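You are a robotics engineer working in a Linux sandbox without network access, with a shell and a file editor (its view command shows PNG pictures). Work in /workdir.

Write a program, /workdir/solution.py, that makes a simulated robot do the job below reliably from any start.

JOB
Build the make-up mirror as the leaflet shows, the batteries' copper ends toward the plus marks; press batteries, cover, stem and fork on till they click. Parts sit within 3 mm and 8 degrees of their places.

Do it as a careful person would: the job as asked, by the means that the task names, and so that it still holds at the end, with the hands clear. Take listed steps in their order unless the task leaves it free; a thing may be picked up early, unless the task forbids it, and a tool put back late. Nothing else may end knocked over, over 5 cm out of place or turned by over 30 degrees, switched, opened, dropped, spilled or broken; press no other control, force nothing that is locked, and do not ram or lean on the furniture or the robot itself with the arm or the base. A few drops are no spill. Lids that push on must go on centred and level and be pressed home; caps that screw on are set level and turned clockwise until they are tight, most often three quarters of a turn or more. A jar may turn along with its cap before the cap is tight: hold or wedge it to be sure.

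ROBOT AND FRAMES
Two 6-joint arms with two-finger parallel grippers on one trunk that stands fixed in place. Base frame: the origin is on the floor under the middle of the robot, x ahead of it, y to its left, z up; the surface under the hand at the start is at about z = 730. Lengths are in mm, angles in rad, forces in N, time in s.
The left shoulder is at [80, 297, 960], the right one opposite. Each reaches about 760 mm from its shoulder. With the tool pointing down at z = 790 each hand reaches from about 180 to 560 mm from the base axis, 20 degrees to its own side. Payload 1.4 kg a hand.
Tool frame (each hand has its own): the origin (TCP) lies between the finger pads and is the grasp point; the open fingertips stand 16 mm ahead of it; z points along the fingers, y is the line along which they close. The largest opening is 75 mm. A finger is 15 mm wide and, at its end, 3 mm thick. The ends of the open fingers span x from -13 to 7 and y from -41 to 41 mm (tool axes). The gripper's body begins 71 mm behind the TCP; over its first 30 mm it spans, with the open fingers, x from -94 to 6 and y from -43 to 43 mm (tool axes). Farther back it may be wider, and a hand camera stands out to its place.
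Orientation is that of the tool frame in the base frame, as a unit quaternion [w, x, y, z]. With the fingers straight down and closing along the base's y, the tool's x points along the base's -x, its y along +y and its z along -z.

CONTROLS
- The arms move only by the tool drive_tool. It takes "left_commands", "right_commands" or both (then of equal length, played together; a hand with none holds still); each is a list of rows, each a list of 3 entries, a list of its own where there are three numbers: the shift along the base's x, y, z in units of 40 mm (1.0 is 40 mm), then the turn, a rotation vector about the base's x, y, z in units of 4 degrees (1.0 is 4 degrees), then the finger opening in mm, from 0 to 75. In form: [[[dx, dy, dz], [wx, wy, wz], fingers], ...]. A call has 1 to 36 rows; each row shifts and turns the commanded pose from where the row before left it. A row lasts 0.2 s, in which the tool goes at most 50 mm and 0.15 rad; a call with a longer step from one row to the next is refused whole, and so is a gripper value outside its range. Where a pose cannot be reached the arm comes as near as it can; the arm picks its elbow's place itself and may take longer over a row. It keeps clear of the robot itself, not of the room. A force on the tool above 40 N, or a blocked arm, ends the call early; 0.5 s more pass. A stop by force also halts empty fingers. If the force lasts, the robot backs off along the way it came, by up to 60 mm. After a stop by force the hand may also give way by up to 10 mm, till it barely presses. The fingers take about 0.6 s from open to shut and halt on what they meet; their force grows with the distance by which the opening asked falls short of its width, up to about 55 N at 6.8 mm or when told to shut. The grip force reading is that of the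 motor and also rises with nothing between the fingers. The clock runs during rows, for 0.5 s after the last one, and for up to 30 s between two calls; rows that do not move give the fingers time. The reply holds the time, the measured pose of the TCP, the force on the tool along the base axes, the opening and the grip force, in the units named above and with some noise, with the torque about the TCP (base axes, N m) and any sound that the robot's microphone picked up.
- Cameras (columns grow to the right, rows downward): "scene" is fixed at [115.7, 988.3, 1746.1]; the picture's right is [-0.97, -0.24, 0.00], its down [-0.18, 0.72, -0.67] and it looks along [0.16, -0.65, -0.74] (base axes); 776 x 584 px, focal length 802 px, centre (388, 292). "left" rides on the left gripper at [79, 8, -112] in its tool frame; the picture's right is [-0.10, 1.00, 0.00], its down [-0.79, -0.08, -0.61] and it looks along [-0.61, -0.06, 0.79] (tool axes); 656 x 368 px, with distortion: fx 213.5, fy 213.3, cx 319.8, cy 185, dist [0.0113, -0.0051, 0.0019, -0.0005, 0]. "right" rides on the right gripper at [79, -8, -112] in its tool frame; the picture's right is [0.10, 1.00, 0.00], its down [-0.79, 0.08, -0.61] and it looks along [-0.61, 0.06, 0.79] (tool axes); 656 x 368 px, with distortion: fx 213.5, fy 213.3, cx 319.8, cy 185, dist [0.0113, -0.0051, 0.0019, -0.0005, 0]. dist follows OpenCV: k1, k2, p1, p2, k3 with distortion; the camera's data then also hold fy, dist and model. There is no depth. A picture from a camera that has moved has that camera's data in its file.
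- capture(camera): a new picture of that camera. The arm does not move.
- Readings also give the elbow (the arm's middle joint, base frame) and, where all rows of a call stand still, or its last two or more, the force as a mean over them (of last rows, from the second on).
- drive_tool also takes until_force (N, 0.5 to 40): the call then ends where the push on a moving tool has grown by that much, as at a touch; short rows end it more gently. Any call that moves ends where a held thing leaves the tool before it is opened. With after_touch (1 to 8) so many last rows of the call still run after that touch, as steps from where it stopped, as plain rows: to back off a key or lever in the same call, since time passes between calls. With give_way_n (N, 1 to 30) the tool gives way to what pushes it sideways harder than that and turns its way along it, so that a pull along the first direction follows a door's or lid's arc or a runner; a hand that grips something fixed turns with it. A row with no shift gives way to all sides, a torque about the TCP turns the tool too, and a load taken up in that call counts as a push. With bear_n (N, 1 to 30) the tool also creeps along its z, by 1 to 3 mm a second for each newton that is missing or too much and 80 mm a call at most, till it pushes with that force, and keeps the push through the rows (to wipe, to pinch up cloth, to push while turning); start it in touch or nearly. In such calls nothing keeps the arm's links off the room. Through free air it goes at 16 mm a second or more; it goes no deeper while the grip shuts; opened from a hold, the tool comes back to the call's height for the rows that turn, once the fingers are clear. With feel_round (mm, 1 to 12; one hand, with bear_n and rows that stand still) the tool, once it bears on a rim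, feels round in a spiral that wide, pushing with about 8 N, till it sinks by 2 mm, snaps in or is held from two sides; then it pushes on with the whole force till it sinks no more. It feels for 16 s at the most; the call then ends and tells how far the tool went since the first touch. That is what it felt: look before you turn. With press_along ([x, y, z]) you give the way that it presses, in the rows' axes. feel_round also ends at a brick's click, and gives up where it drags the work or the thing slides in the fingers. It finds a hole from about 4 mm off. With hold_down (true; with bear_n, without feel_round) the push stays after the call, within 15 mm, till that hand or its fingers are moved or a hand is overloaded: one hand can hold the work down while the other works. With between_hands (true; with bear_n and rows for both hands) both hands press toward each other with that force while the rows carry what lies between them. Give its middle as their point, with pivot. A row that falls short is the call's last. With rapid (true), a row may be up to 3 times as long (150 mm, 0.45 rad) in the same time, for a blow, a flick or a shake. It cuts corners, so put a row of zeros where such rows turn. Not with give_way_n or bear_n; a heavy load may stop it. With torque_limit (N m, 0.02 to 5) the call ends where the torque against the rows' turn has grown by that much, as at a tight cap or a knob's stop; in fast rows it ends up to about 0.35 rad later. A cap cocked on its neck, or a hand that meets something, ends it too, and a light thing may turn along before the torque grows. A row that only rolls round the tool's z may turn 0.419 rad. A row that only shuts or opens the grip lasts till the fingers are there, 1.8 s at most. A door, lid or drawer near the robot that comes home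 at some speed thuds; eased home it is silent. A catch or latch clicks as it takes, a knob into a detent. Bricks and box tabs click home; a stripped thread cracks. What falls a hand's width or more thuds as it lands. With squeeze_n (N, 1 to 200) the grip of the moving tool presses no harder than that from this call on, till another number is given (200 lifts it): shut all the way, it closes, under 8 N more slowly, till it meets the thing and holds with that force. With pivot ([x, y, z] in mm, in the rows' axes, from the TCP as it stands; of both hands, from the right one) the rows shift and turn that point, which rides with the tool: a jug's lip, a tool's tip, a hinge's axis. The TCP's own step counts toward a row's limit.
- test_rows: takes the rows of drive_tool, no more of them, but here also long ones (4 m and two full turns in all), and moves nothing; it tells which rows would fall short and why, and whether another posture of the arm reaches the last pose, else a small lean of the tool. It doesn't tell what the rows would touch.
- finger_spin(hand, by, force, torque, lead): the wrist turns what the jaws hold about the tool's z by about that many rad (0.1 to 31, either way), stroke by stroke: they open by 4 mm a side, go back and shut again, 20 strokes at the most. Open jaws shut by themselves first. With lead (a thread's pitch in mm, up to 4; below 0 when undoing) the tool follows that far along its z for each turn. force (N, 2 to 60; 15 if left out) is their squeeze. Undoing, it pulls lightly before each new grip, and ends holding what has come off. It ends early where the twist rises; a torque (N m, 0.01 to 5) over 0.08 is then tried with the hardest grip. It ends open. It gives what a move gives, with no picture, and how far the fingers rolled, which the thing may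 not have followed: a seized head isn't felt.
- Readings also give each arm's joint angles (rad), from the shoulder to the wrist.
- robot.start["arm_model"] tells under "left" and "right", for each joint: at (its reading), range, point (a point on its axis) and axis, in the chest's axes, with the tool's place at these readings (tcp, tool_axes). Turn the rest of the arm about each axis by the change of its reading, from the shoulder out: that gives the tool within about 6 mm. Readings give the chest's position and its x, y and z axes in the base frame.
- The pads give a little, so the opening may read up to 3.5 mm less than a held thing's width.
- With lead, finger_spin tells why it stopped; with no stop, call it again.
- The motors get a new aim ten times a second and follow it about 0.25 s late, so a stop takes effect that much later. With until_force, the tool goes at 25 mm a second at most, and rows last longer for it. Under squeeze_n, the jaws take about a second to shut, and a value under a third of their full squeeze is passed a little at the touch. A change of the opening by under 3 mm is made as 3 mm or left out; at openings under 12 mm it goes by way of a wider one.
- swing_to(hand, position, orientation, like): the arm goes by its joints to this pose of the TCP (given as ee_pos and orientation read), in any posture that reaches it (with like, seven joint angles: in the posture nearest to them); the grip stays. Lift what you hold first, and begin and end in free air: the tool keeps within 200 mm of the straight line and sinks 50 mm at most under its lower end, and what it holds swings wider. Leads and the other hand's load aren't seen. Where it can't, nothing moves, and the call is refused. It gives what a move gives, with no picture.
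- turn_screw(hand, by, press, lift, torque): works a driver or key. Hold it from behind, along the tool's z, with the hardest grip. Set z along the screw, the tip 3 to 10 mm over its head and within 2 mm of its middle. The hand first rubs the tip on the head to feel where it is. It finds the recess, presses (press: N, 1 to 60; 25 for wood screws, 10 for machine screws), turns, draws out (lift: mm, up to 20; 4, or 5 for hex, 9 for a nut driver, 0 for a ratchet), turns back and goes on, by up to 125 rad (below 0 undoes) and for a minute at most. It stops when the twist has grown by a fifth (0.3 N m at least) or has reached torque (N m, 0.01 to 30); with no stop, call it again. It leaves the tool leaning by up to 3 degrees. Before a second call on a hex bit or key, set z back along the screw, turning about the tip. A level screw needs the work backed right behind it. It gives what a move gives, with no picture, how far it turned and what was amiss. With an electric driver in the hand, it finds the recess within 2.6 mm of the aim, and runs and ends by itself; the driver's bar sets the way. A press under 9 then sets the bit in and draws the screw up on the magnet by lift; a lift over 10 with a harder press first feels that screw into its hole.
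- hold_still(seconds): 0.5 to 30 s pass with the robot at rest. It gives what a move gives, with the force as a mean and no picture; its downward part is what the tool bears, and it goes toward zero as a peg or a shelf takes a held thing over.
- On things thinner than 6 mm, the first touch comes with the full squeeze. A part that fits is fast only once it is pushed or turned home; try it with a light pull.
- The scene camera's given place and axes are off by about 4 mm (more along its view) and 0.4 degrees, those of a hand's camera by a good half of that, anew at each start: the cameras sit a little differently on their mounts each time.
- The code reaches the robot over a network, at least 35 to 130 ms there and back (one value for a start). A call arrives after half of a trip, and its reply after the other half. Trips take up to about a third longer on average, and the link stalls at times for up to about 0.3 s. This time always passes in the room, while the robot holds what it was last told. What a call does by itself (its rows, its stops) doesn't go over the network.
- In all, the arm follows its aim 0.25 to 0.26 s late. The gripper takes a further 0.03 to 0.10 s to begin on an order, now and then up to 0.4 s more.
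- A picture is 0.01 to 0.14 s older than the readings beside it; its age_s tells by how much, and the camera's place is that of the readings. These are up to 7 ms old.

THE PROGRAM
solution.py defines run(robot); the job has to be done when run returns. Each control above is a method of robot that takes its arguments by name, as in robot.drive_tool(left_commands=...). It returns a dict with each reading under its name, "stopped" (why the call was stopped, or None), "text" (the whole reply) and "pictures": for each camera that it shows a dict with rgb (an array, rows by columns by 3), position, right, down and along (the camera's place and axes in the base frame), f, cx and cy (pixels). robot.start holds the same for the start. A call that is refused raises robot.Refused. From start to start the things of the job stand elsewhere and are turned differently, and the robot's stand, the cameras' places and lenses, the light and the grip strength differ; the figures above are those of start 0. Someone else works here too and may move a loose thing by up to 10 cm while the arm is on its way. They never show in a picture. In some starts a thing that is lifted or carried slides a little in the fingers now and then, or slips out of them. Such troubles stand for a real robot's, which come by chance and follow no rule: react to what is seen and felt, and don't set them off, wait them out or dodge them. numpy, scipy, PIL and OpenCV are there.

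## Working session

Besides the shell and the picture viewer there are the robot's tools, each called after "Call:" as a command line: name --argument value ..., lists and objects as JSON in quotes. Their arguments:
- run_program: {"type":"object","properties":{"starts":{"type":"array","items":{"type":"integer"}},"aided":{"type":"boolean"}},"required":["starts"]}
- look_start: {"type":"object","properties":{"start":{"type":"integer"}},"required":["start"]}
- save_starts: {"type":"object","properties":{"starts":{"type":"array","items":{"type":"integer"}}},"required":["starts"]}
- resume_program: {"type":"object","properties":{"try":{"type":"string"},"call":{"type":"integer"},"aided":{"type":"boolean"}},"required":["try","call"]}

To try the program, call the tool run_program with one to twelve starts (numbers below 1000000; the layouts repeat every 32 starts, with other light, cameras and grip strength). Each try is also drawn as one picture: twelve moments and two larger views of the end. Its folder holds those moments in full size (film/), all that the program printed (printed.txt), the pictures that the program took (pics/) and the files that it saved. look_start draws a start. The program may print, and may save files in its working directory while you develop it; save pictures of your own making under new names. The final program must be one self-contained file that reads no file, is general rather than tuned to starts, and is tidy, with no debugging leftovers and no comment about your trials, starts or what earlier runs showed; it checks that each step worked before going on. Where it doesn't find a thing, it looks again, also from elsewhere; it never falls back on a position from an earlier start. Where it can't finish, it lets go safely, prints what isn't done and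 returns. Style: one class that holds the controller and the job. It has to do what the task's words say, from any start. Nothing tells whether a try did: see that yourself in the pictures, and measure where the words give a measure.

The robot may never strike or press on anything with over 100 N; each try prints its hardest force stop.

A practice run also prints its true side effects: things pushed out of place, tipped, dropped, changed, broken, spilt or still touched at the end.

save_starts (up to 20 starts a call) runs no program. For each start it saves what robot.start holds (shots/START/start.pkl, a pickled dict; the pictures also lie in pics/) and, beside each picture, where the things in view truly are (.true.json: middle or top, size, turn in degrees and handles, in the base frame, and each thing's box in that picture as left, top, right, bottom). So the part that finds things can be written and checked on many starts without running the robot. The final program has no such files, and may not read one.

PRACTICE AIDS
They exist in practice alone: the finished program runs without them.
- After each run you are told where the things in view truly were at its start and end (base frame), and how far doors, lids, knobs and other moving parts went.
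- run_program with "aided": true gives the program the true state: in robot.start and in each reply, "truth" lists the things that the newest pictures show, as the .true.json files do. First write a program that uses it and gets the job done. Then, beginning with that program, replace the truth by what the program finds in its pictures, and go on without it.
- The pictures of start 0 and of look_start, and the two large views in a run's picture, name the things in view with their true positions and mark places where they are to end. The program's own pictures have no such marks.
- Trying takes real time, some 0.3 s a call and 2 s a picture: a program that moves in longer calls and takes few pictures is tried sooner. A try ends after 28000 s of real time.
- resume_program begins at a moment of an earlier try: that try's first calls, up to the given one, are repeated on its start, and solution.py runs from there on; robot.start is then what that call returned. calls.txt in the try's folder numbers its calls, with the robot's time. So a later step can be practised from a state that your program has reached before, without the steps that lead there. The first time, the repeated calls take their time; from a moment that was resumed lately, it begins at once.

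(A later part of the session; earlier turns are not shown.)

```bash
cd /workdir && ls && wc -l src/*.py && cat src/a_geo.py src/b_shapes.py
```

```text
__pycache__
build.sh
cache
dev.py
dv.py
ld.py
main.py
mont.py
o1.txt
o2.txt
old
pics
px.pkl
runs
shots
solution.py
src
start0
t1.py
t10.py
t11.py
t12.py
t13.py
t2.py
t3.py
t4.py
t5.py
t6.py
t7.py
t8.py
t9.py
tab.py
truth.pkl
v
  186 src/a_geo.py
  238 src/b_shapes.py
  338 src/c_vision.py
  280 src/d_motion.py
  128 src/e_look.py
  140 src/f_plan.py
 1310 total
"""Builds the make-up mirror with two arms, guided by the cameras on the hands.

Lengths are in mm and angles in rad. A pose is a 4 x 4 matrix; most helpers also take stacks of them.
"""
from itertools import islice
from types import SimpleNamespace as Record

import cv2
import numpy as np
from scipy.spatial.transform import Rotation

PI = np.pi
DEG = PI / 180
HANDS = ('left', 'right')
TABLE = 730.0
BOARD = 740.0
TABLE_EDGE = -204.0  # along the board's y


# ---------------------------------------------------------------- poses

def unit(v):
    return v / np.maximum(norm(v)[..., None], 1e-9)


def norm(v):
    return np.sqrt(np.sum(np.square(v), axis=-1))


def pose(R, p):
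    R, p = np.asarray(R, float), np.asarray(p, float)
    T = np.zeros(np.broadcast_shapes(R.shape[:-2], p.shape[:-1]) + (4, 4))
    T[..., :3, :3], T[..., :3, 3], T[..., 3, 3] = R, p, 1
    return T


def inverse(T):
    R = np.swapaxes(T[..., :3, :3], -1, -2)
    return pose(R, -(R @ T[..., :3, 3:])[..., 0])


def shift(x=0.0, y=0.0, z=0.0):
    return pose(np.eye(3), np.stack(np.broadcast_arrays(x, y, z), -1))


def turn(axis, angle):
    """A turn about the x (0), y (1) or z (2) axis."""
    T = shift(np.zeros(np.shape(angle)))
    i, j = (axis + 1) % 3, (axis + 2) % 3
    T[..., i, i] = T[..., j, j] = np.cos(angle)
    T[..., j, i] = np.sin(angle)
    T[..., i, j] = -np.sin(angle)
    return T


def twist(d):
    """The pose for [shift, rotation vector]."""
    d = np.asarray(d, float)
    R = Rotation.from_rotvec(d[..., 3:].reshape(-1, 3)).as_matrix()
    return pose(R.reshape(d.shape[:-1] + (3, 3)), d[..., :3])


def untwist(T):
    w = Rotation.from_matrix(T[..., :3, :3].reshape(-1, 3, 3)).as_rotvec()
    return np.concatenate([T[..., :3, 3], w.reshape(T.shape[:-2] + (3,))], -1)


def carry(T, points):
    """Points (n x 3) moved by a pose or by each of a stack of poses."""
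    return points @ np.swapaxes(T[..., :3, :3], -1, -2) + T[..., None, :3, 3]


def grid(*axes):
    """All combinations of the given values, one flat array for each axis."""
    return [a.ravel() for a in np.meshgrid(*axes, indexing='ij')]


def steps(first, last, step):
    return np.arange(first, last + step / 2, step)


# ---------------------------------------------------------------- arms
# Joints: swing, shoulder, elbow, wrist pitch, wrist yaw, wrist roll; the same for both arms.

SHOULDER = {'left': (60.0, 300.0, 960.0), 'right': (60.0, -300.0, 960.0)}
LOWEST = np.array([-2.4, -1.2, 0.52, -1.44, -1.33, -1.96])
HIGHEST = np.array([2.4, 1.9, 2.85, 1.44, 1.33, 1.96])
SLACK = np.array([0.1, 0.1, 0.1, 0.08, 0.15, 0.09])
STIFFNESS = np.array([80e3, 80e3, 80e3, 10e3, 10e3, 10e3])
FRICTION = np.array([0.36, 1.3, 0.8, 0.7, 0.78, 0.58]) * DEG
BALANCE = np.array([-0.06, -0.05, -0.35, 0.18, 0.07, 0.04]) * DEG
GIVE = np.array([0.5, 0.06, 0.02, 0.015, 0.065, 0.04])
SAG = np.array([0, 0.03, 0.01, 0.29, 0.42, 0]) * DEG / 1000
WEIGHTS = ((1, (0, 0, 132), 14.4), (2, (120, 0, 55), 9.6), (3, (20, 0, -60), 4.6), (4, (0, 0, -30), 3.9), (6, (-40, 0, -85), 7.8))
HIGH = np.array([0, -0.2, 1.75, 1.2, 0, 0])
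JOINT_AXES = (2, 1, 1, 1, 0, 2)
TOOL = shift(-44, 0, -166.3) @ turn(1, PI)


def other_hand(hand):
    return HANDS[hand == 'left']


def joints_from_reading(hand, angles):
    a = np.array(angles, float)[[0, 1, 3, 4, 5, 6]]
    side = 1 if hand == 'left' else -1
    return np.array([-side * a[0], a[1], a[2], a[3], side * (a[4] - PI / 2), side * a[5]])


def links(hand, q):
    """The frames of the six links and of the tool."""
    offsets = (SHOULDER[hand], (20, 0, 0), (0, 0, 264), (245, 0, 60), (0, 0, -74), (0, 0, 0))
    zeros = (0, 0, PI / 2, PI / 2, 0, 0)
    frames, T = [], np.eye(4)
    for k in range(6):
        T = T @ shift(*offsets[k]) @ turn(JOINT_AXES[k], q[..., k] - zeros[k])
        frames.append(T)
    return frames + [T @ TOOL]


def forward(hand, q):
    return links(hand, q)[-1]


def backward(hand, T):
    """The joint angles for a tool pose; a pose beyond reach gives an elbow angle out of range."""
    W = T @ inverse(TOOL)
    x, y, z = np.moveaxis(W[..., :3, 3] - SHOULDER[hand], -1, 0)
    swing = np.arctan2(y, x)
    Q = turn(2, -swing) @ W
    pitch = np.arctan2(Q[..., 0, 2], Q[..., 2, 2])
    out, up = np.hypot(x, y) - 20 + 74 * np.sin(pitch), z + 74 * np.cos(pitch)
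    upper, fore, crook = 264, np.hypot(245, 60), np.arctan2(60, 245)
    bend = np.arccos(np.clip((out ** 2 + up ** 2 - upper ** 2 - fore ** 2) / (2 * upper * fore), -1, 1))
    lean = np.arctan2(out, up) - np.arctan2(fore * np.sin(bend), upper + fore * np.cos(bend))
    return np.stack([swing, lean, bend + crook, pitch - lean - bend - crook + PI,
                     -np.arcsin(np.clip(Q[..., 1, 2], -1, 1)), np.arctan2(Q[..., 1, 0], Q[..., 1, 1])], -1)


def leeway(q):
    """How far the nearest joint is from its limit; negative beyond it."""
    return np.minimum(q - LOWEST, HIGHEST - q).min(-1)


def jacobian(hand, q, point):
    """How a point that rides with the tool shifts and turns with each joint (6 x 6)."""
    frames = links(hand, q)
    axes = np.array([frames[k][:3, JOINT_AXES[k]] for k in range(6)])
    return np.vstack([np.cross(axes, point - np.array([f[:3, 3] for f in frames[:6]])).T, axes.T])


def droop(hand, q):
    """How far each link hangs beyond its motor's angle under the arm's own weight."""
    frames = links(hand, q)
    weights = [(k, carry(frames[k], np.array([at]))[0], np.array([0, 0, -load])) for k, at, load in WEIGHTS]
    return SAG * np.array([sum(np.cross(at - frames[j][:3, 3], force) @ frames[j][:3, JOINT_AXES[j]] for k, at, force in weights if k >= j)
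                           for j in range(6)])


def hand_balls(hand, gap):
    """Balls [x, y, z, radius] in the tool's frame that stand for the hand; those of the fingers have no radius."""
    z = np.r_[steps(-4, 16, 4), steps(-60, -10, 10)]
    slanted = np.interp(z, [-45, -42, -35, -20, 0, 16], [-94, -75, -55, -34, -14, -3])
    outline = np.vstack([np.c_[7 + 0 * z, z], np.c_[slanted, z], np.c_[(7 + slanted) / 2, z],
                         [[-27, -13], [-41, -25], [-55, -35], [-80, -43], [-94, -45]]])
    thick = np.interp(outline[:, 1], [-50, -40, -20, 0, 16], [26, 21, 12, 5, 2.5])
    balls = [np.c_[outline[:, 0], s * (gap / 2 + t), outline[:, 1], 0 * thick] for s in (-1, 1) for t in (0 * thick, thick)]
    x, y = grid(steps(-86, -2, 14), steps(-35, 35, 14))
    balls.append(np.c_[x, y, 0 * x - 74, 0 * x + 10])
    side = 8 if hand == 'left' else -8
    balls.append([[-44, 0, z, 31] for z in (-100, -125, -150, -175)] + [[-80, 0, -95, 18], [87, side, -121, 18]]
                 + [[x, side * x / 87, -121, 9] for x in (-5, 10, 25, 40, 55, 70)])
    return np.vstack(balls)


ARM_BALLS = {1: np.array([[0, 0, 0, 66]] + [[0, 0, z, 48] for z in (60, 130, 200, 264)], float),
             2: np.array([[35, 0, 55, 52]] + [[x, 0, 60, 42] for x in (90, 130, 170, 210, 245)], float),
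             3: np.array([[0, 0, -35, 38], [0, 0, -74, 38], [45, 0, -74, 35], [70, 0, -74, 38]], float)}


def arm_balls(hand, q, on_tool):
    """Centres and radii of the balls of an arm in the postures q, with those that ride on its tool."""
    frames = links(hand, q)
    groups = [(frames[k], b) for k, b in ARM_BALLS.items()] + [(frames[-1], on_tool)]
    return np.concatenate([carry(T, b[:, :3]) for T, b in groups], -2), np.concatenate([b[:, 3] for _, b in groups])


# ---------------------------------------------------------------- shapes
# A shape is a list of convex solids and a table of short bits of edge. The columns of the table are:
# place, direction, the normals of the two faces that meet there, material, length.

PLAIN, PINK, BLUE, WHITE, BRASS, GREEN, COPPER, STEEL, INK = range(9)


def edge_bits(starts, ends, first, second, material, step):
    rows = [np.zeros((0, 14))]
    for a, b, m, n in zip(starts, ends, first, second):
        length = norm(b - a)
        count = max(1, round(length / step))
        if length > 0.3:
            rows += [np.r_[a + (b - a) * u, (b - a) / length, m, n, material, length / count] for u in (np.arange(count) + 0.5) / count]
    return np.vstack(rows)


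def loft(low, high, material=PLAIN, edges='lhs', step=2.5):
    """The convex solid between two rings of corners; edges names those that show: low, high, sides."""
    next_low, next_high = np.roll(low, -1, 0), np.roll(high, -1, 0)
    sides = unit(np.cross(next_high - low, high - next_low))
    bottom, top = (s * unit(np.cross(a - a[0], b - a[0]).sum(0)) + 0 * sides
                   for s, a, b in ((-1, low, next_low), (1, high, next_high)))
    corners, normals = np.vstack([low, high]), np.vstack([sides, bottom[:1], top[:1]])
    kinds = {'l': (low, next_low, sides, bottom), 'h': (high, next_high, sides, top), 's': (low, high, np.roll(sides, 1, 0), sides)}
    bits = [np.zeros((0, 14))] + [edge_bits(*kinds[k], material, step) for k in edges]
    solid = Record(planes=np.c_[normals, (corners @ normals.T).max(0)], corners=corners, material=material)
    return Record(solids=[solid], bits=np.vstack(bits))


def outline(corners, material=PLAIN, normal=(0, 0, 1), step=2.5):
    """A closed line that shows on a face."""
    normals = np.array(normal, float) + 0 * corners
    return Record(solids=[], bits=edge_bits(corners, np.roll(corners, -1, 0), normals, normals, material, step))


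def circle(radius, z, count=32):
    a = (np.arange(count) + 0.5) * 2 * PI / count
    return np.c_[radius * np.cos(a), radius * np.sin(a), z + 0 * a]


def oblong(x, y, z):
    (x0, x1), (y0, y1) = (sorted(v) if np.ndim(v) else (-v, v) for v in (x, y))
    return np.array([[x0, y0, z], [x1, y0, z], [x1, y1, z], [x0, y1, z]], float)


def box(x, y, z, *look, **more):
    """Each of x, y and z is a range, or the half of one about zero."""
    z0, z1 = z if np.ndim(z) else (-z, z)
    return loft(oblong(x, y, z0), oblong(x, y, z1), *look, **more)


def cone(r0, z0, r1, z1, *look, count=32, **more):
    return loft(circle(r0, z0, count), circle(r1, z1, count), *look, **more)


def placed(T, shape):
    R = T[:3, :3]
    bits = shape.bits.copy()
    bits[:, :12] = (bits[:, :12].reshape(-1, 3) @ R.T).reshape(-1, 12)
    bits[:, :3] += T[:3, 3]
    solids = [Record(planes=np.c_[s.planes[:, :3] @ R.T, s.planes[:, 3] + s.planes[:, :3] @ R.T @ T[:3, 3]],
                     corners=carry(T, s.corners), material=s.material) for s in shape.solids]
    return Record(solids=solids, bits=bits)


def joined(*shapes):
    solids = [s for shape in shapes for s in shape.solids]
    corners = np.vstack([s.corners for s in solids])
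    return Record(solids=solids, bits=np.vstack([s.bits for s in shapes]), planes=np.vstack([s.planes for s in solids]),
                  firsts=np.cumsum([0] + [len(s.planes) for s in solids[:-1]]), corners=corners, low=corners.min(0), high=corners.max(0))


def distance(shape, points):
    """A lower bound of the distance from the shape; negative inside it."""
    return np.maximum.reduceat(points @ shape.planes[:, :3].T - shape.planes[:, 3], shape.firsts, -1).min(-1)


def screened(shape, points, eye, grow):
    """Which of the points the shape, grown by so much, hides from the eye."""
    height = points @ shape.planes[:, :3].T - shape.planes[:, 3] - grow
    rise = (eye - points) @ shape.planes[:, :3].T
    rise[np.abs(rise) < 1e-9] = 1e-9
    crossing = -height / rise
    enter = np.maximum.reduceat(np.where(rise < 0, crossing, 0), shape.firsts, -1)
    leave = np.minimum.reduceat(np.where(rise > 0, crossing, 1), shape.firsts, -1)
    return (np.maximum(enter, 0) < np.minimum(leave, 1)).any(-1)


def peg_shape(z):
    return [box(6, 6, (z, z + 13.5), STEEL, step=1.5), loft(oblong(6, 6, z + 13.5), oblong(4.5, 4.5, z + 15), STEEL, 'h', 1.5)]


def base_shape():
    """x runs from the batteries to the ring for the dish."""
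    def rim(z):
        return np.vstack([circle(22, z)[8 * k:8 * k + 8] + (83 * sx, 33 * sy, 0) for k, (sx, sy) in enumerate([(1, 1), (-1, 1), (-1, -1), (1, -1)])])
    pieces = [loft(rim(0), rim(22), PINK), *peg_shape(22)]
    pieces += [placed(shift(64), outline(circle(r, 28))) for r in (24.5, 27.5)]
    cross = np.vstack([carry(turn(2, k * PI / 2), np.array([[5, -1.2, 22], [5, 1.2, 22], [1.2, 1.2, 22]])) for k in range(4)])
    for s in (-1, 1):
        pieces += [placed(shift(-42, 37 * s), outline(cross, INK, step=1.5)), placed(shift(-86, 37 * s), outline(oblong(5, 1.2, 22), INK, step=1.5)),
                   box((-64 + 26 * s, -64 + 30 * s), 24, (22, 36))]
        for y in (-13, 13):
            cradle = [box(3, 7.4, (22, 26), PLAIN, 'h')] + [box(3, (7.4 * t, 10.4 * t), (22, 33.5), PLAIN, 'hs') for t in (-1, 1)]
            pieces += [placed(shift(-64 + 17 * s, y), piece) for piece in cradle]
    return joined(*pieces)


def fork_shape():
    pieces = [cone(13, 0, 13, 19, BRASS), box(72, 9, (19, 27), BRASS), outline(oblong(6.5, 6.5, 0), PLAIN, (0, 0, -1), 1.5)]
    for s in (-1, 1):
        pieces += [box((62 * s, 72 * s), 9, (27, 80), BRASS, 's')] + [box((62 * s, 72 * s), (4.5 * t, 9 * t), (80, 99), BRASS, 'hs') for t in (-1, 1)]
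    return joined(*pieces)


def mirror_shape():
    disc = [cone(56, -7, 56, 7, PINK, count=64)] + [outline(circle(46, 7 * s, 64), PLAIN, (0, 0, s)) for s in (-1, 1)]
    pins = [b for s in (-1, 1) for b in (box((55 * s, 61 * s), 6.5, 6.5, PINK), box((61 * s, 71 * s), 4, 4, STEEL))]
    return joined(*[placed(turn(0, PI / 2), piece) for piece in disc], *pins)


def finger_shape(gap):
    """Both fingers and the body behind them, in the tool's frame."""
    levels = [oblong((x, 7), (0, t), z) for z, x, t in ((-62, -94, 26), (-42, -75, 22), (-20, -34, 12), (0, -14, 5), (16, -3, 2.5))]
    pieces = [loft(a, b, edges='') for a, b in zip(levels, levels[1:])]
    return joined(*[placed(shift(0, gap / 2), p) for p in pieces], *[placed(np.diag([1, -1, 1, 1]) @ shift(0, gap / 2), p) for p in pieces],
                  box((-94, 6), 43, (-105, -62), edges=''))


SHAPES = {
    'board': joined(box(328, 148, (-10, 0), BLUE, 'h', 6)),
    'fittings': joined(box((-236, -224), (84, 96), (0, 12)), *[box((x - 3, x + 3), (y - 10.5, y + 10.5), (0, 12)) for x in (-232, -198) for y in (-55, -105)]),
    'base': base_shape(),
    'battery': joined(*[placed(turn(1, PI / 2), piece) for piece in (cone(7, -25, 7, 10, GREEN, count=24), cone(7, 10, 7, 24, COPPER, 'hs', count=24))]),
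    'cover': joined(box(33.5, 27.5, (0, 24), WHITE)),
    'dish': joined(cone(23.5, 0, 28.5, 24, WHITE), outline(circle(25.5, 24))),
    'stem': joined(cone(15, 0, 15, 18.3, BRASS), cone(15, 18.3, 9, 26, BRASS, 'hs'), cone(9, 26, 9, 78, BRASS, 's'), cone(9, 78, 13, 82, BRASS, 'ls'),
                   cone(13, 82, 13, 84, BRASS), *peg_shape(84), outline(oblong(6.5, 6.5, 0), PLAIN, (0, 0, -1), 1.5)),
    'fork': fork_shape(),
    'mirror': mirror_shape(),
    'rack': joined(*[box((62 * s, 72 * s), 9, (0, 62)) for s in (-1, 1)]),
    'leaflet': joined(loft(oblong(210, (-96, -93), 0), oblong(210, (49, 52), 265), WHITE), box(110, (-90, 96), (0, 3), edges='')),
    'stand': joined(box((-110, 165), 470, (780, 846), edges=''), box((-70, 30), 50, (846, 1800), edges='')),
    'unknown': joined(box((150, 1200), 900, (700, 860), edges=''), loft(oblong((520, 1200), 900, 730), oblong((670, 1200), 900, 1000), edges='')),
}
SCREENING = ('base', 'battery', 'cover', 'dish', 'stem', 'fork', 'mirror', 'rack', 'leaflet', 'stand')

# How well a thing's outline has to fit a picture for it to count as seen.
LEAST_SCORE = {'board': 0.3, 'base': 0.28, 'battery': 0.24, 'cover': 0.3, 'dish': 0.28, 'stem': 0.17, 'fork': 0.2, 'mirror': 0.25}

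# The ways in which a thing lies on level ground, each with the turn about the vertical after which it looks the same.
RESTS = {
    'base': [(np.eye(4), 360)],
    'battery': [(shift(z=7), 360)],
    'cover': [(np.eye(4), 180)],
    'dish': [(np.eye(4), 10)],
    'stem': [(shift(-45, 0, 15) @ turn(1, PI / 2), 360), (np.eye(4), 90)],
    'fork': [(shift(0, 40, 13) @ turn(0, PI / 2), 360), (np.eye(4), 180)],
}


def middle_of(kind, T):
    return carry(T, SHAPES[kind].bits[:, :3].mean(0, keepdims=True))[..., 0, :]


def surface_balls(kind, T):
    """Points spread over the edges of a part that has the pose T, as balls with no radius."""
    points = SHAPES[kind].bits[:, :3]
    points = points[np.unique(np.floor(points / 9), axis=0, return_index=True)[1]]
    return np.c_[carry(T, points), np.zeros(len(points))]



# ---------------------------------------------------------------- how the parts are held and where they go

PARTS = {'first battery': 'battery', 'second battery': 'battery', 'cover': 'cover', 'dish': 'dish', 'stem': 'stem', 'fork': 'fork', 'mirror': 'mirror'}
DOWN = turn(0, PI)

# The turns that leave a part as good as it was.
ALIKE = {'battery': turn(0, steps(-60, 60, 10) * DEG), 'dish': turn(2, steps(0, 350, 10) * DEG), 'stem': turn(2, steps(0, 270, 90) * DEG),
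         **{kind: turn(2, np.array([0, PI])) for kind in ('cover', 'fork', 'mirror')}}

# For each kind of part: the lift that frees it where it starts, how deep it sinks into its seat, how much wider than it
# the fingers open to take it and to let it go, and how hard they squeeze.
HANDLING = {kind: Record(**dict(zip(('frees', 'sinks', 'take', 'leave', 'squeeze'), values))) for kind, values in {
    'battery': (8, 10, 18, 7, 45), 'cover': (8, 14, 20, 14, 25), 'dish': (8, 6, 18, 14, 15),
    'stem': (8, 15, 24, 16, 200), 'fork': (8, 15, 22, 16, 200), 'mirror': (22, 19, 22, 18, 40)}.items()}

# By how many degrees the fingers may come at a part aslant: about the tool's x, and about its z.
SLANTS = {'battery': ((0,), steps(-24, 24, 12)), 'cover': (steps(-16, 16, 8), (-8, 0, 8)), 'dish': (steps(-20, 20, 10), (0,)),
          'stem': ((0,), steps(-30, 30, 10)), 'fork': ((-12, 0, 12), steps(-24, 24, 12)), 'mirror': (steps(-12, 12, 6), steps(-12, 12, 6))}
HOVER = 12.0
BACK = 45.0
DETOUR = 1.5


def pinches(frames, width, tilts, depth, cost=0.0, seats=True):
    """Holds that pinch each frame's origin along its y, so far ahead of the TCP, with the tool tilted from the frame's z."""
    frames = frames.reshape(-1, 4, 4)
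    k, tilt, flip = grid(np.arange(len(frames)), tilts, (0, PI))
    holds = np.zeros(len(k), [('pose', float, (4, 4)), ('width', float), ('depth', float), ('cost', float), ('seats', bool)])
    holds['pose'] = frames[k] @ turn(1, tilt * DEG) @ turn(2, flip) @ shift(z=-depth)
    holds['width'], holds['depth'], holds['cost'], holds['seats'] = width, depth, np.broadcast_to(cost, len(frames))[k], seats
    return holds


def grips(kind):
    """The ways to hold a part. Each has the tool's pose in the part's frame; some are only good for moving it about."""
    quarter = turn(2, PI / 2)
    if kind == 'battery':
        along, roll = grid((-4, 0, 4), steps(-30, 30, 10))
        ends, rolls = grid((-16, 0, 16), (-20, 0, 20))
        holds = [pinches(shift(along) @ turn(0, roll * DEG) @ DOWN, 14, steps(-36, 36, 12), 10, 0.05 * np.abs(along)),
                 pinches(shift(ends) @ turn(0, rolls * DEG) @ DOWN, 14, steps(-60, 60, 15), 10, 0.3, False),
                 pinches(quarter @ DOWN, 50, steps(-60, 60, 10), 10, 0.5, False)]
    elif kind == 'cover':
        holds = [pinches(shift(z=14) @ T @ DOWN, width, steps(-48, 48, 8), 8, cost) for T, width, cost in ((np.eye(4), 55, 0), (quarter, 67, 0.6))]
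    elif kind == 'dish':
        around = turn(2, steps(0, 345, 15) * DEG)
        holds = [pinches(shift(z=22) @ around[:12] @ DOWN, 57, steps(-60, 60, 10), 4),
                 pinches(around @ shift(0, 26, 18) @ turn(0, -0.2) @ DOWN, 3, steps(-60, 60, 15), 10, 1.0, False)]
    elif kind == 'stem':
        height, around = grid((42, 54, 66), steps(0, 350, 10))
        holds = [pinches(shift(z=height) @ turn(2, around * DEG) @ turn(1, PI / 2), 18, steps(-50, 60, 10), 5, 0.5),
                 pinches(shift(z=9) @ turn(2, steps(0, 345, 15) * DEG) @ turn(1, PI / 2), 30, steps(-60, 60, 15), 6, 1.0, False),
                 pinches(shift(z=92) @ np.array([np.eye(4), quarter]) @ DOWN, 12, steps(-30, 30, 10), 10)]
    elif kind == 'fork':
        side, height = grid((-67, 67), (45, 58, 70))
        holds = [pinches(shift(side, 0, height) @ quarter @ DOWN, 10, steps(-140, 140, 10), 7, 0.5 + 0.01 * (height - 45)),
                 pinches(shift(np.array([-38, 38]), 0, 23) @ turn(0, PI / 2), 8, np.r_[steps(-45, 45, 15), steps(135, 225, 15)], 8, 1.0, False)]
    else:
        around = steps(-70, 70, 10)
        holds = [pinches(turn(1, around * DEG) @ shift(z=49) @ DOWN, 14, steps(-70, 70, 10), 4, (around / 60) ** 2)]
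    holds, points = np.concatenate(holds), SHAPES[kind].bits[::3, :3]
    hands = {width: finger_shape(width + 1.5) for width in np.unique(holds['width'])}
    return holds[[kind == 'dish' or distance(hands[h['width']], carry(inverse(h['pose']), points)).min() > 0 for h in holds]]
```

```bash
cd /workdir && cat src/c_vision.py
```

```text
# ---------------------------------------------------------------- pictures
# A view holds a picture, its lens, the camera's pose in the room and, as screens, the shapes that block its sight.

def ramp(x, zero, one):
    return np.clip((x - zero) / (one - zero), 0, 1)


def material_maps(image):
    """How much each pixel looks like each material."""
    r, g, b = np.moveaxis(image, -1, 0)
    total = r + g + b
    warm, green = (r - b) / (total + 0.1), (g - (r + b) / 2) / (total + 0.1)
    yellow = cv2.GaussianBlur(np.log((g + 0.03) ** 2 / ((r + 0.03) * (b + 0.03))), (0, 0), 0.6)
    floor = (np.abs(warm) > 0.08) & (total > 0.8)
    if floor.sum() > 2000:
        light, yellow = total / np.percentile(total[floor], 60), yellow - np.median((yellow + 0.06 * (warm < 0))[floor])
    else:
        light, yellow = total / 2, yellow - 0.13
    blue = ramp(warm, -0.02, -0.09) * ramp(green, 0.08, 0.04)
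    wood = ramp(warm, 0.07, 0.13) * ramp(green, -0.025, -0.005)
    maps = {BLUE: blue, PINK: (1 - blue) * (1 - wood) * ramp(total, 0.45, 0.9),
            WHITE: ramp(np.abs(warm - 0.012), 0.085, 0.045) * ramp(light, 0.4, 0.7) * ramp(green, 0.06, 0.03),
            BRASS: ramp(warm, 0.02, 0.08) * (0.25 + 0.75 * ramp(yellow, 0.03, 0.14)), GREEN: ramp(green, 0.05, 0.11) * ramp(warm, 0.1, 0.03),
            COPPER: ramp(warm, 0.05, 0.15) * np.maximum(ramp(green, 0.005, -0.02), 0.6 * ramp(light, 0.8, 0.55))}
    return {material: m.astype(np.float32) for material, m in maps.items()}


def make_view(picture, camera):
    image = cv2.GaussianBlur(np.asarray(picture['rgb'], np.float32) / 255, (0, 0), 0.6)
    return Record(image=image, maps=material_maps(image), camera=camera, screens=[], balls=np.zeros((0, 4)), dist=picture['dist'],
                  focal=np.array([picture['f'], picture['fy']]), centre=np.array([picture['cx'], picture['cy']]))


def project(view, points):
    """Pixels of points that are given in the camera's frame."""
    x, y = np.moveaxis(points[..., :2] / np.maximum(points[..., 2:], 1e-3), -1, 0)
    k1, k2, p1, p2, k3 = view.dist
    r = np.minimum(x * x + y * y, 4.0)
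    gain = 1 + r * (k1 + r * (k2 + r * k3))
    bent = np.stack([x * gain + 2 * p1 * x * y + p2 * (r + 2 * x * x), y * gain + p1 * (r + 2 * y * y) + 2 * p2 * x * y], -1)
    return bent * view.focal + view.centre


def in_picture(view, points, border=3):
    pixels = project(view, points)
    return (points[..., 2] > 20) & ((pixels > border) & (pixels < np.array(view.image.shape[1::-1]) - 1 - border)).all(-1)


def sample(image, pixels):
    pixels = pixels.astype(np.float32)
    return cv2.remap(image, pixels[..., 0], pixels[..., 1], cv2.INTER_LINEAR, borderMode=cv2.BORDER_REPLICATE)


def unscreened(view, points, but=None, more=0.0):
    """Which points, given in the camera's frame, no screen of the view hides; that named by but is left out."""
    centres = carry(inverse(view.camera), view.balls[:, :3])
    ahead = unit(points) @ centres.T
    along = np.clip(ahead, 0, norm(points)[:, None])
    free = (along * (along - 2 * ahead) + norm(centres) ** 2 > view.balls[:, 3] ** 2).all(1)
    for name, shape, T, grow in view.screens:
        if name != but and free.any():
            grow += more
            back = inverse(T) @ view.camera
            local = carry(back, points[free])
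            ends = (np.array([shape.low - grow, shape.high + grow])[:, None] - local) / (back[:3, 3] - local + 1e-9)
            near = np.maximum(ends.min(0).max(1), 0) < np.minimum(ends.max(0).min(1), 1)
            free[np.flatnonzero(free)[near]] = ~screened(shape, local[near], back[:3, 3], grow)
    return free


def visible_bits(view, name, shape, M):
    """The bits of edge that show when the shape has the pose M in the camera's frame, about one for every two pixels."""
    eye = inverse(M)[:3, 3]
    bits = shape.bits
    rays = unit(eye - bits[:, :3])
    a, b = (rays * bits[:, 6:9]).sum(1), (rays * bits[:, 9:12]).sum(1)
    bend = (bits[:, 6:9] * bits[:, 9:12]).sum(1)
    rim = a * b < 0
    i = np.flatnonzero(rim | (((bend < 0.85) | (bend > 0.99999)) & (a > 0) & (b > 0)))
    i = i[in_picture(view, carry(M, bits[i, :3]))]
    points = carry(M, bits[i, :3])
    pixels = project(view, points)
    along = (project(view, points + 0.1 * bits[i, 3:6] @ M[:3, :3].T) - pixels) * 10
    run = np.cumsum(np.minimum(norm(along) * bits[i, 13], 6))
    keep = np.flatnonzero(np.diff(run // 2, prepend=0) > 0)
    length = np.diff(run[keep], prepend=0)
    free = ~screened(shape, bits[i[keep], :3], eye, -0.25)
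    free[free] = unscreened(view, points[keep[free]], name)
    keep, i = keep[free], i[keep[free]]
    across = unit(along[keep])[:, ::-1] * (1, -1)
    normal = unit(np.abs(b[i])[:, None] * bits[i, 6:9] + np.abs(a[i])[:, None] * bits[i, 9:12])
    outward = project(view, points[keep] + 0.1 * normal @ M[:3, :3].T) - pixels[keep]
    across *= np.where((across * outward).sum(1) < 0, -1, 1)[:, None]
    return Record(local=bits[i, :3], points=points[keep], pixels=pixels[keep], across=across, rim=rim[i],
                  material=bits[i, 12].astype(int), length=length[free])


def edge_evidence(view, seen, offsets):
    """For each bit and each offset across it: the colour step there, and how well it fits the bit, from 0 to 1."""
    pitch = offsets[1] - offsets[0]
    near, far = max(1, round(1 / pitch)), max(1, round(2.5 / pitch))
    wide = offsets[0] + pitch * np.arange(-far, len(offsets) + far)
    pixels = seen.pixels[:, None] + wide[:, None] * seen.across[:, None]
    beside = seen.across[:, None, ::-1] * (1, -1)
    colours = sum(sample(view.image, pixels + k * beside) for k in (-1, 0, 1)) / 3

    def rise(profile, span):
        return profile[:, far + span:len(wide) - far + span] - profile[:, far - span:len(wide) - far - span]

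    step = norm(rise(colours, near))
    strength = 1 - np.exp(-np.maximum(step - 0.02, 0) / 0.15)
    fit = 0.45 * strength
    for material, likeness in view.maps.items():
        mine = seen.rim & (seen.material == material)
        if mine.any():
            fit[mine] = strength[mine] * np.maximum(0.35 - 0.65 * rise(sample(likeness, pixels[mine]), far), 0)
    return step, fit


def gather(terms, D, reach, pitch):
    """Stacks the evidence of all terms about the pose D, with how each bit moves across itself as D is twisted."""
    offsets = steps(-reach, reach, pitch)
    rows = []
    for view, name, shape, before, after in terms:
        seen = visible_bits(view, name, shape, before @ D @ after)
        if len(seen.local):
            pull = np.stack([((project(view, seen.points + 0.1 * axis) - seen.pixels) * seen.across).sum(1) * 10
                             for axis in (before @ D)[:3, :3].T], 1)
            rows.append((np.c_[pull, np.cross(carry(after, seen.local), pull)], np.minimum(seen.length, 3) / 3, seen.rim,
                         *edge_evidence(view, seen, offsets)))
    if not rows:
        return None
    J, weight, rim, step, fit = (np.concatenate(column) for column in zip(*rows))
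    return Record(J=J, weight=weight, rim=rim, step=step, fit=fit, offsets=offsets)


def search(found, prior, gone, random):
    """The twist that best lays the bits on the evidence, found by breeding random tries."""
    pick = random.permutation(len(found.J))[:350]
    J, weight = found.J[pick], found.weight[pick] * min(1.0, 60 / found.weight[pick].sum())
    pitch, reach = found.offsets[1] - found.offsets[0], found.offsets[-1]
    moved = (J.T * weight) @ J / weight.sum()
    best = np.zeros((1, 6))
    for spread, brood, keep in ((0.4, 1200, 40), (0.2, 20, 30), (0.1, 20, 16), (0.05, 25, 8), (0.025, 30, 1)):
        blur = max(0.4 * spread * reach / pitch, 0.6)
        table = cv2.GaussianBlur(cv2.dilate(found.fit[pick], np.ones((1, int(blur) * 2 + 1))), (0, 1), blur)
        table = np.pad(table, ((0, 0), (1, 1)), constant_values=table.mean()) * weight[:, None]
        root = np.linalg.cholesky(np.linalg.inv(3 * moved / (spread * reach) ** 2 + prior * (0.4 / spread)))
        tries = np.vstack([best, np.repeat(best, brood, 0) + random.normal(size=(len(best) * brood, 6)) @ root.T])
        columns = np.clip(np.rint((tries @ J.T + reach) / pitch).astype(int) + 1, 0, table.shape[1] - 1)
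        score = table[np.arange(len(J)), columns].sum(1) - 0.5 * (((tries + gone) @ prior) * (tries + gone)).sum(1)
        best = tries[np.argsort(-score)[:keep]]
    return best[0]


def polish(found, prior, gone):
    """The twist that draws the bits onto their nearest fitting colour steps, and the information that these give."""
    a, b, c = found.step[:, :-2], found.step[:, 1:-1], found.step[:, 2:]
    peak = (b >= a) & (b > c)
    reach, pitch = found.offsets[-1], found.offsets[1] - found.offsets[0]
    at = np.where(peak, found.offsets[1:-1] + pitch * 0.5 * (a - c) / np.minimum(a - 2 * b + c, -1e-6), 0)
    merit = peak * found.fit[:, 1:-1]
    choice = np.arange(len(at)), (merit * np.exp(-(at / reach) ** 2 * 1.5)).argmax(1)
    at, d = at[choice], np.zeros(6)
    for scale in (reach / 2, reach / 4, 0.5, 0.5):
        weight = found.weight * merit[choice] / (1 + ((at - found.J @ d) / scale) ** 2)
        information = (found.J.T * weight) @ found.J
        d = np.linalg.solve(information + prior, found.J.T @ (weight * at) - prior @ gone)
    hits = merit[choice] * np.exp(-0.5 * ((at - found.J @ d) / 0.7) ** 2)
    return d, information, hits


def register(terms, spread, random):
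    """Fits one pose D to the pictures, given that it lies about so far (6 values or a covariance) from none.

    A term (view, name, shape, before, after) says that the shape shows at before @ D @ after in the view's camera.
    The result's score is the mean fit of the outline, from 0 to 1, and its support the count of bits that were seen."""
    cover = np.diag(np.square(spread)) if np.ndim(spread) == 1 else spread
    prior, D = np.linalg.inv(cover), np.eye(4)
    nothing = Record(pose=D, score=0.0, support=0.0, information=np.zeros((6, 6)))
    found = gather(terms, D, 1, 1)
    if found is None:
        return nothing
    reach = np.clip(2.8 * np.sqrt(np.percentile(((found.J @ cover) * found.J).sum(1), 80)), 4, 60)
    while reach >= 4 and found is not None:
        D = D @ twist(search(gather(terms, D, round(reach), 1.0), prior, untwist(D), random))
        found, reach = gather(terms, D, 1, 1), reach / 3
    for reach in (3, 2, 2):
        found = gather(terms, D, reach, 0.5)
        if found is None:
            return nothing
        d, information, hits = polish(found, prior, untwist(D))
        D = D @ twist(d)
    worth = found.weight * np.where(found.rim, 1, 0.45)
    return Record(pose=D, score=(hits * found.weight).sum() / worth.sum(), support=found.weight.sum(), information=information)


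# ---------------------------------------------------------------- finding things

def ground(board, points):
    """The height of the board or the table under the points."""
    inside = (np.abs(carry(inverse(board), points)[..., :2]) < (330, 150)).all(-1)
    return np.where(inside, BOARD, TABLE)


def settled(board, kind, T):
    """The pose in which a thing comes to rest when it is let down from the pose T."""
    points = carry(T, SHAPES[kind].bits[:, :3])
    middle = points.mean(0)
    for reach in (0.3, 0.1, 0.03):
        tilts = shift(*middle) @ twist(np.c_[np.zeros((81, 3)), np.transpose(grid(*[np.linspace(-reach, reach, 9)] * 2)), np.zeros(81)])
        tries = tilts @ shift(*-middle) @ T
        points = carry(tries, SHAPES[kind].bits[::2, :3])
        lifts = (ground(board, points) - points[..., 2]).max(1)
        best = np.argmin(lifts + 2 * norm(untwist(tilts)[:, 3:]))
        T, middle = shift(z=lifts[best]) @ tries[best], middle + (0, 0, lifts[best])
    return T


def plan(views, points, materials, but=None):
    """For each material, how much the points (rows by columns) look like it on the whole; and how many views show them."""
    sums, count = np.zeros((len(materials),) + points.shape[:2], np.float32), np.zeros(points.shape[:2], np.float32)
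    for view in views:
        local = carry(inverse(view.camera), points)
        free = in_picture(view, local)
        free[free] = unscreened(view, local[free], but, 3.0)
        pixels, weight = project(view, local), free * np.minimum(1, (380 / norm(local)) ** 2)
        sums += weight * np.array([sample(view.maps[m], pixels) for m in materials])
        count += weight
    return sums / np.maximum(count, 0.3), count


def stamp(polygons, pitch, size, grow=0):
    """A picture of convex polygons, grown by so much, about its middle."""
    picture = np.zeros((8 * size + 4, 8 * size + 4), np.uint8)
    for corners in polygons:
        hull = cv2.convexHull(np.rint(corners[:, :2] * 4 / pitch + 4 * size + 1.5).astype(np.int32))
        cv2.fillConvexPoly(picture, hull, 1)
        cv2.polylines(picture, [hull], True, 1, 1 + round(8 * grow / pitch))
    return cv2.resize(picture.astype(np.float32), (2 * size + 1, 2 * size + 1), interpolation=cv2.INTER_AREA)


def likely_places(views, solids, period, frame, points, allowed, count, but=None, rim=(5, 15)):
    """Poses on the level of a frame, with their scores, at which the footprint of solids best fits the views' colours."""
    xs, ys, pitch = points[0, :, 0], points[:, 0, 1], points[0, 1, 0] - points[0, 0, 0]
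    materials = sorted({s.material for s in solids} & set(views[0].maps))
    likeness, seen = plan(views, carry(frame, points), materials, but)
    seen = np.minimum(seen / 0.3, 1)
    size, angles = int((max(norm(s.corners[:, :2]).max() for s in solids) + rim[1]) / pitch) + 1, np.arange(0, period, 6) * DEG
    scores = np.zeros((len(angles), len(ys), len(xs)))
    for k, angle in enumerate(angles):
        for material, layer in zip(materials, likeness):
            polygons = [carry(turn(2, angle), s.corners) for s in solids if s.material == material]
            inside, around = stamp(polygons, pitch, size), stamp(polygons, pitch, size, rim[1]) - stamp(polygons, pitch, size, rim[0])
            for sign, kernel in ((1, inside), (-1, around)):
                total, share = (cv2.filter2D(m, -1, kernel / kernel.sum(), borderType=cv2.BORDER_CONSTANT) for m in (layer, seen))
                scores[k] += sign * allowed * total / np.maximum(share, 0.6) / len(materials)
    places = []
    for _ in range(count):
        k, row, column = np.unravel_index(scores.argmax(), scores.shape)
        places.append((scores[k, row, column], frame @ shift(xs[column], ys[row]) @ turn(2, angles[k])))
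        apart = np.abs((angles - angles[k] + period * DEG / 2) % (period * DEG) - period * DEG / 2)
        scores[(apart < 45 * DEG)[:, None, None] & (np.hypot(xs[None] - xs[column], ys[:, None] - ys[row]) < 30)] = -1
    return places


def best_views(views, name, point, count):
    """Those of the views that show the point best, from different sides."""
    def shows(view):
        local = carry(inverse(view.camera), point[None])
        return in_picture(view, local, 12)[0] and unscreened(view, local, name)[0]

    left, chosen = [v for v in views if shows(v)], []
    while left and len(chosen) < count:
        rays, taken = ([v.camera[:3, 3] - point for v in group] for group in (left, chosen))
        alike = [max([unit(r) @ unit(t) for t in taken] + [0]) for r in rays]
        chosen.append(left.pop(np.argmin(norm(np.array(rays)) * (1 + np.array(alike) ** 8))))
    return chosen


def fit_thing(views, name, kind, T, spread, random):
    """Fits a thing that stands near the pose T; the spread is that of its middle, along and about the room's axes."""
    middle = shift(*middle_of(kind, T))
    fit = register([(v, name, SHAPES[kind], inverse(v.camera) @ middle, inverse(middle) @ T) for v in views], spread, random)
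    fit.pose = middle @ fit.pose @ inverse(middle) @ T
    return fit


def level(xs, ys):
    return np.stack(np.broadcast_arrays(xs[None], ys[:, None], 0.0), -1)


def seek(views, board, name, kind, random, around=None, reach=0, count=4):
    """Fits of a loose thing where it may lie, the best first: within reach of a point, or else on and near the board."""
    if around is None:
        points = level(steps(-480, 480, 4), steps(TABLE_EDGE, 330, 4))
        allowed = norm(np.maximum(np.abs(points[..., :2]) - (330, 150), 0)) < 125
    else:
        x, y, _ = carry(inverse(board), around[None])[0]
        wide = reach + norm(SHAPES[kind].high - SHAPES[kind].low) / 2 + 15
        points = level(steps(x - wide, x + wide, 2.5), steps(max(y - wide, TABLE_EDGE), y + wide, 2.5))
        allowed = norm(points[..., :2] - (x, y)) < reach
    floor = cv2.GaussianBlur(ground(np.eye(4), points), (0, 0), 5) - BOARD
    places, fits = [], []
    for rest, period in RESTS[kind]:
        solids = placed(rest, SHAPES[kind]).solids
        height = max(s.corners[:, 2].max() for s in solids) / 2
        solids = [s for s in solids if s.corners[:, 2].min() < height < s.corners[:, 2].max()]
        points[..., 2] = floor + height
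        places += [(likeness, place @ rest) for likeness, place in likely_places(views, solids, period, board, points, allowed, count, name)]
    for likeness, place in places:
        if likeness > max(0.12, 0.6 * max(p[0] for p in places)):
            T = settled(board, kind, place)
            near = best_views(views, name, middle_of(kind, T), 4)
            fits.append(fit_thing(near, name, kind, T, np.r_[4, 4, 2.5, np.array([5, 5, 6]) * DEG], random))
            fits[-1].likeness = likeness
    return sorted(fits, key=lambda f: -f.score * min(1, f.support / 60) - 0.3 * f.likeness)


def find_board(views):
    points = level(steps(0, 900, 8), steps(-700, 700, 8))
    place = likely_places(views, SHAPES['board'].solids, 180, shift(z=BOARD), points, 1, 1, rim=(5, 50))[0][1]
    return place @ turn(2, PI if place[1, 0] > 0 else 0)


def find_leaflet(views, board, random):
    """The leaflet leans back from its lower edge, which shows as the near side of a white patch on the table."""
    points = level(steps(-450, 450, 5), steps(120, 420, 5)) + (0, 0, TABLE - BOARD)
    white = plan(views, carry(board, points), [WHITE], 'leaflet')[0][0]
    sheet, before = [oblong(210, (-96, -76), 0)], [oblong(240, (-120, -98), 0), oblong((-240, -215), (-98, -76), 0), oblong((215, 240), (-98, -76), 0)]
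    angles = steps(-36, 36, 1.5) * DEG
    kernels = [[stamp([carry(turn(2, a), p + (0, 96, 0)) for p in polygons], 5, 52) for polygons in (sheet, before)] for a in angles]
    scores = np.array([cv2.filter2D(white, -1, a / a.sum() - b / b.sum(), borderType=cv2.BORDER_CONSTANT) for a, b in kernels])
    k, row, column = np.unravel_index(scores.argmax(), scores.shape)
    T = board @ shift(*points[row, column]) @ turn(2, angles[k]) @ shift(0, 96)
    return fit_thing(best_views(views, 'leaflet', carry(T, np.array([[0, -60, 70]]))[0], 6), 'leaflet', 'leaflet', T,
                     np.r_[6, 10, 0.5, np.array([0.1, 0.1, 2]) * DEG], random).pose
```

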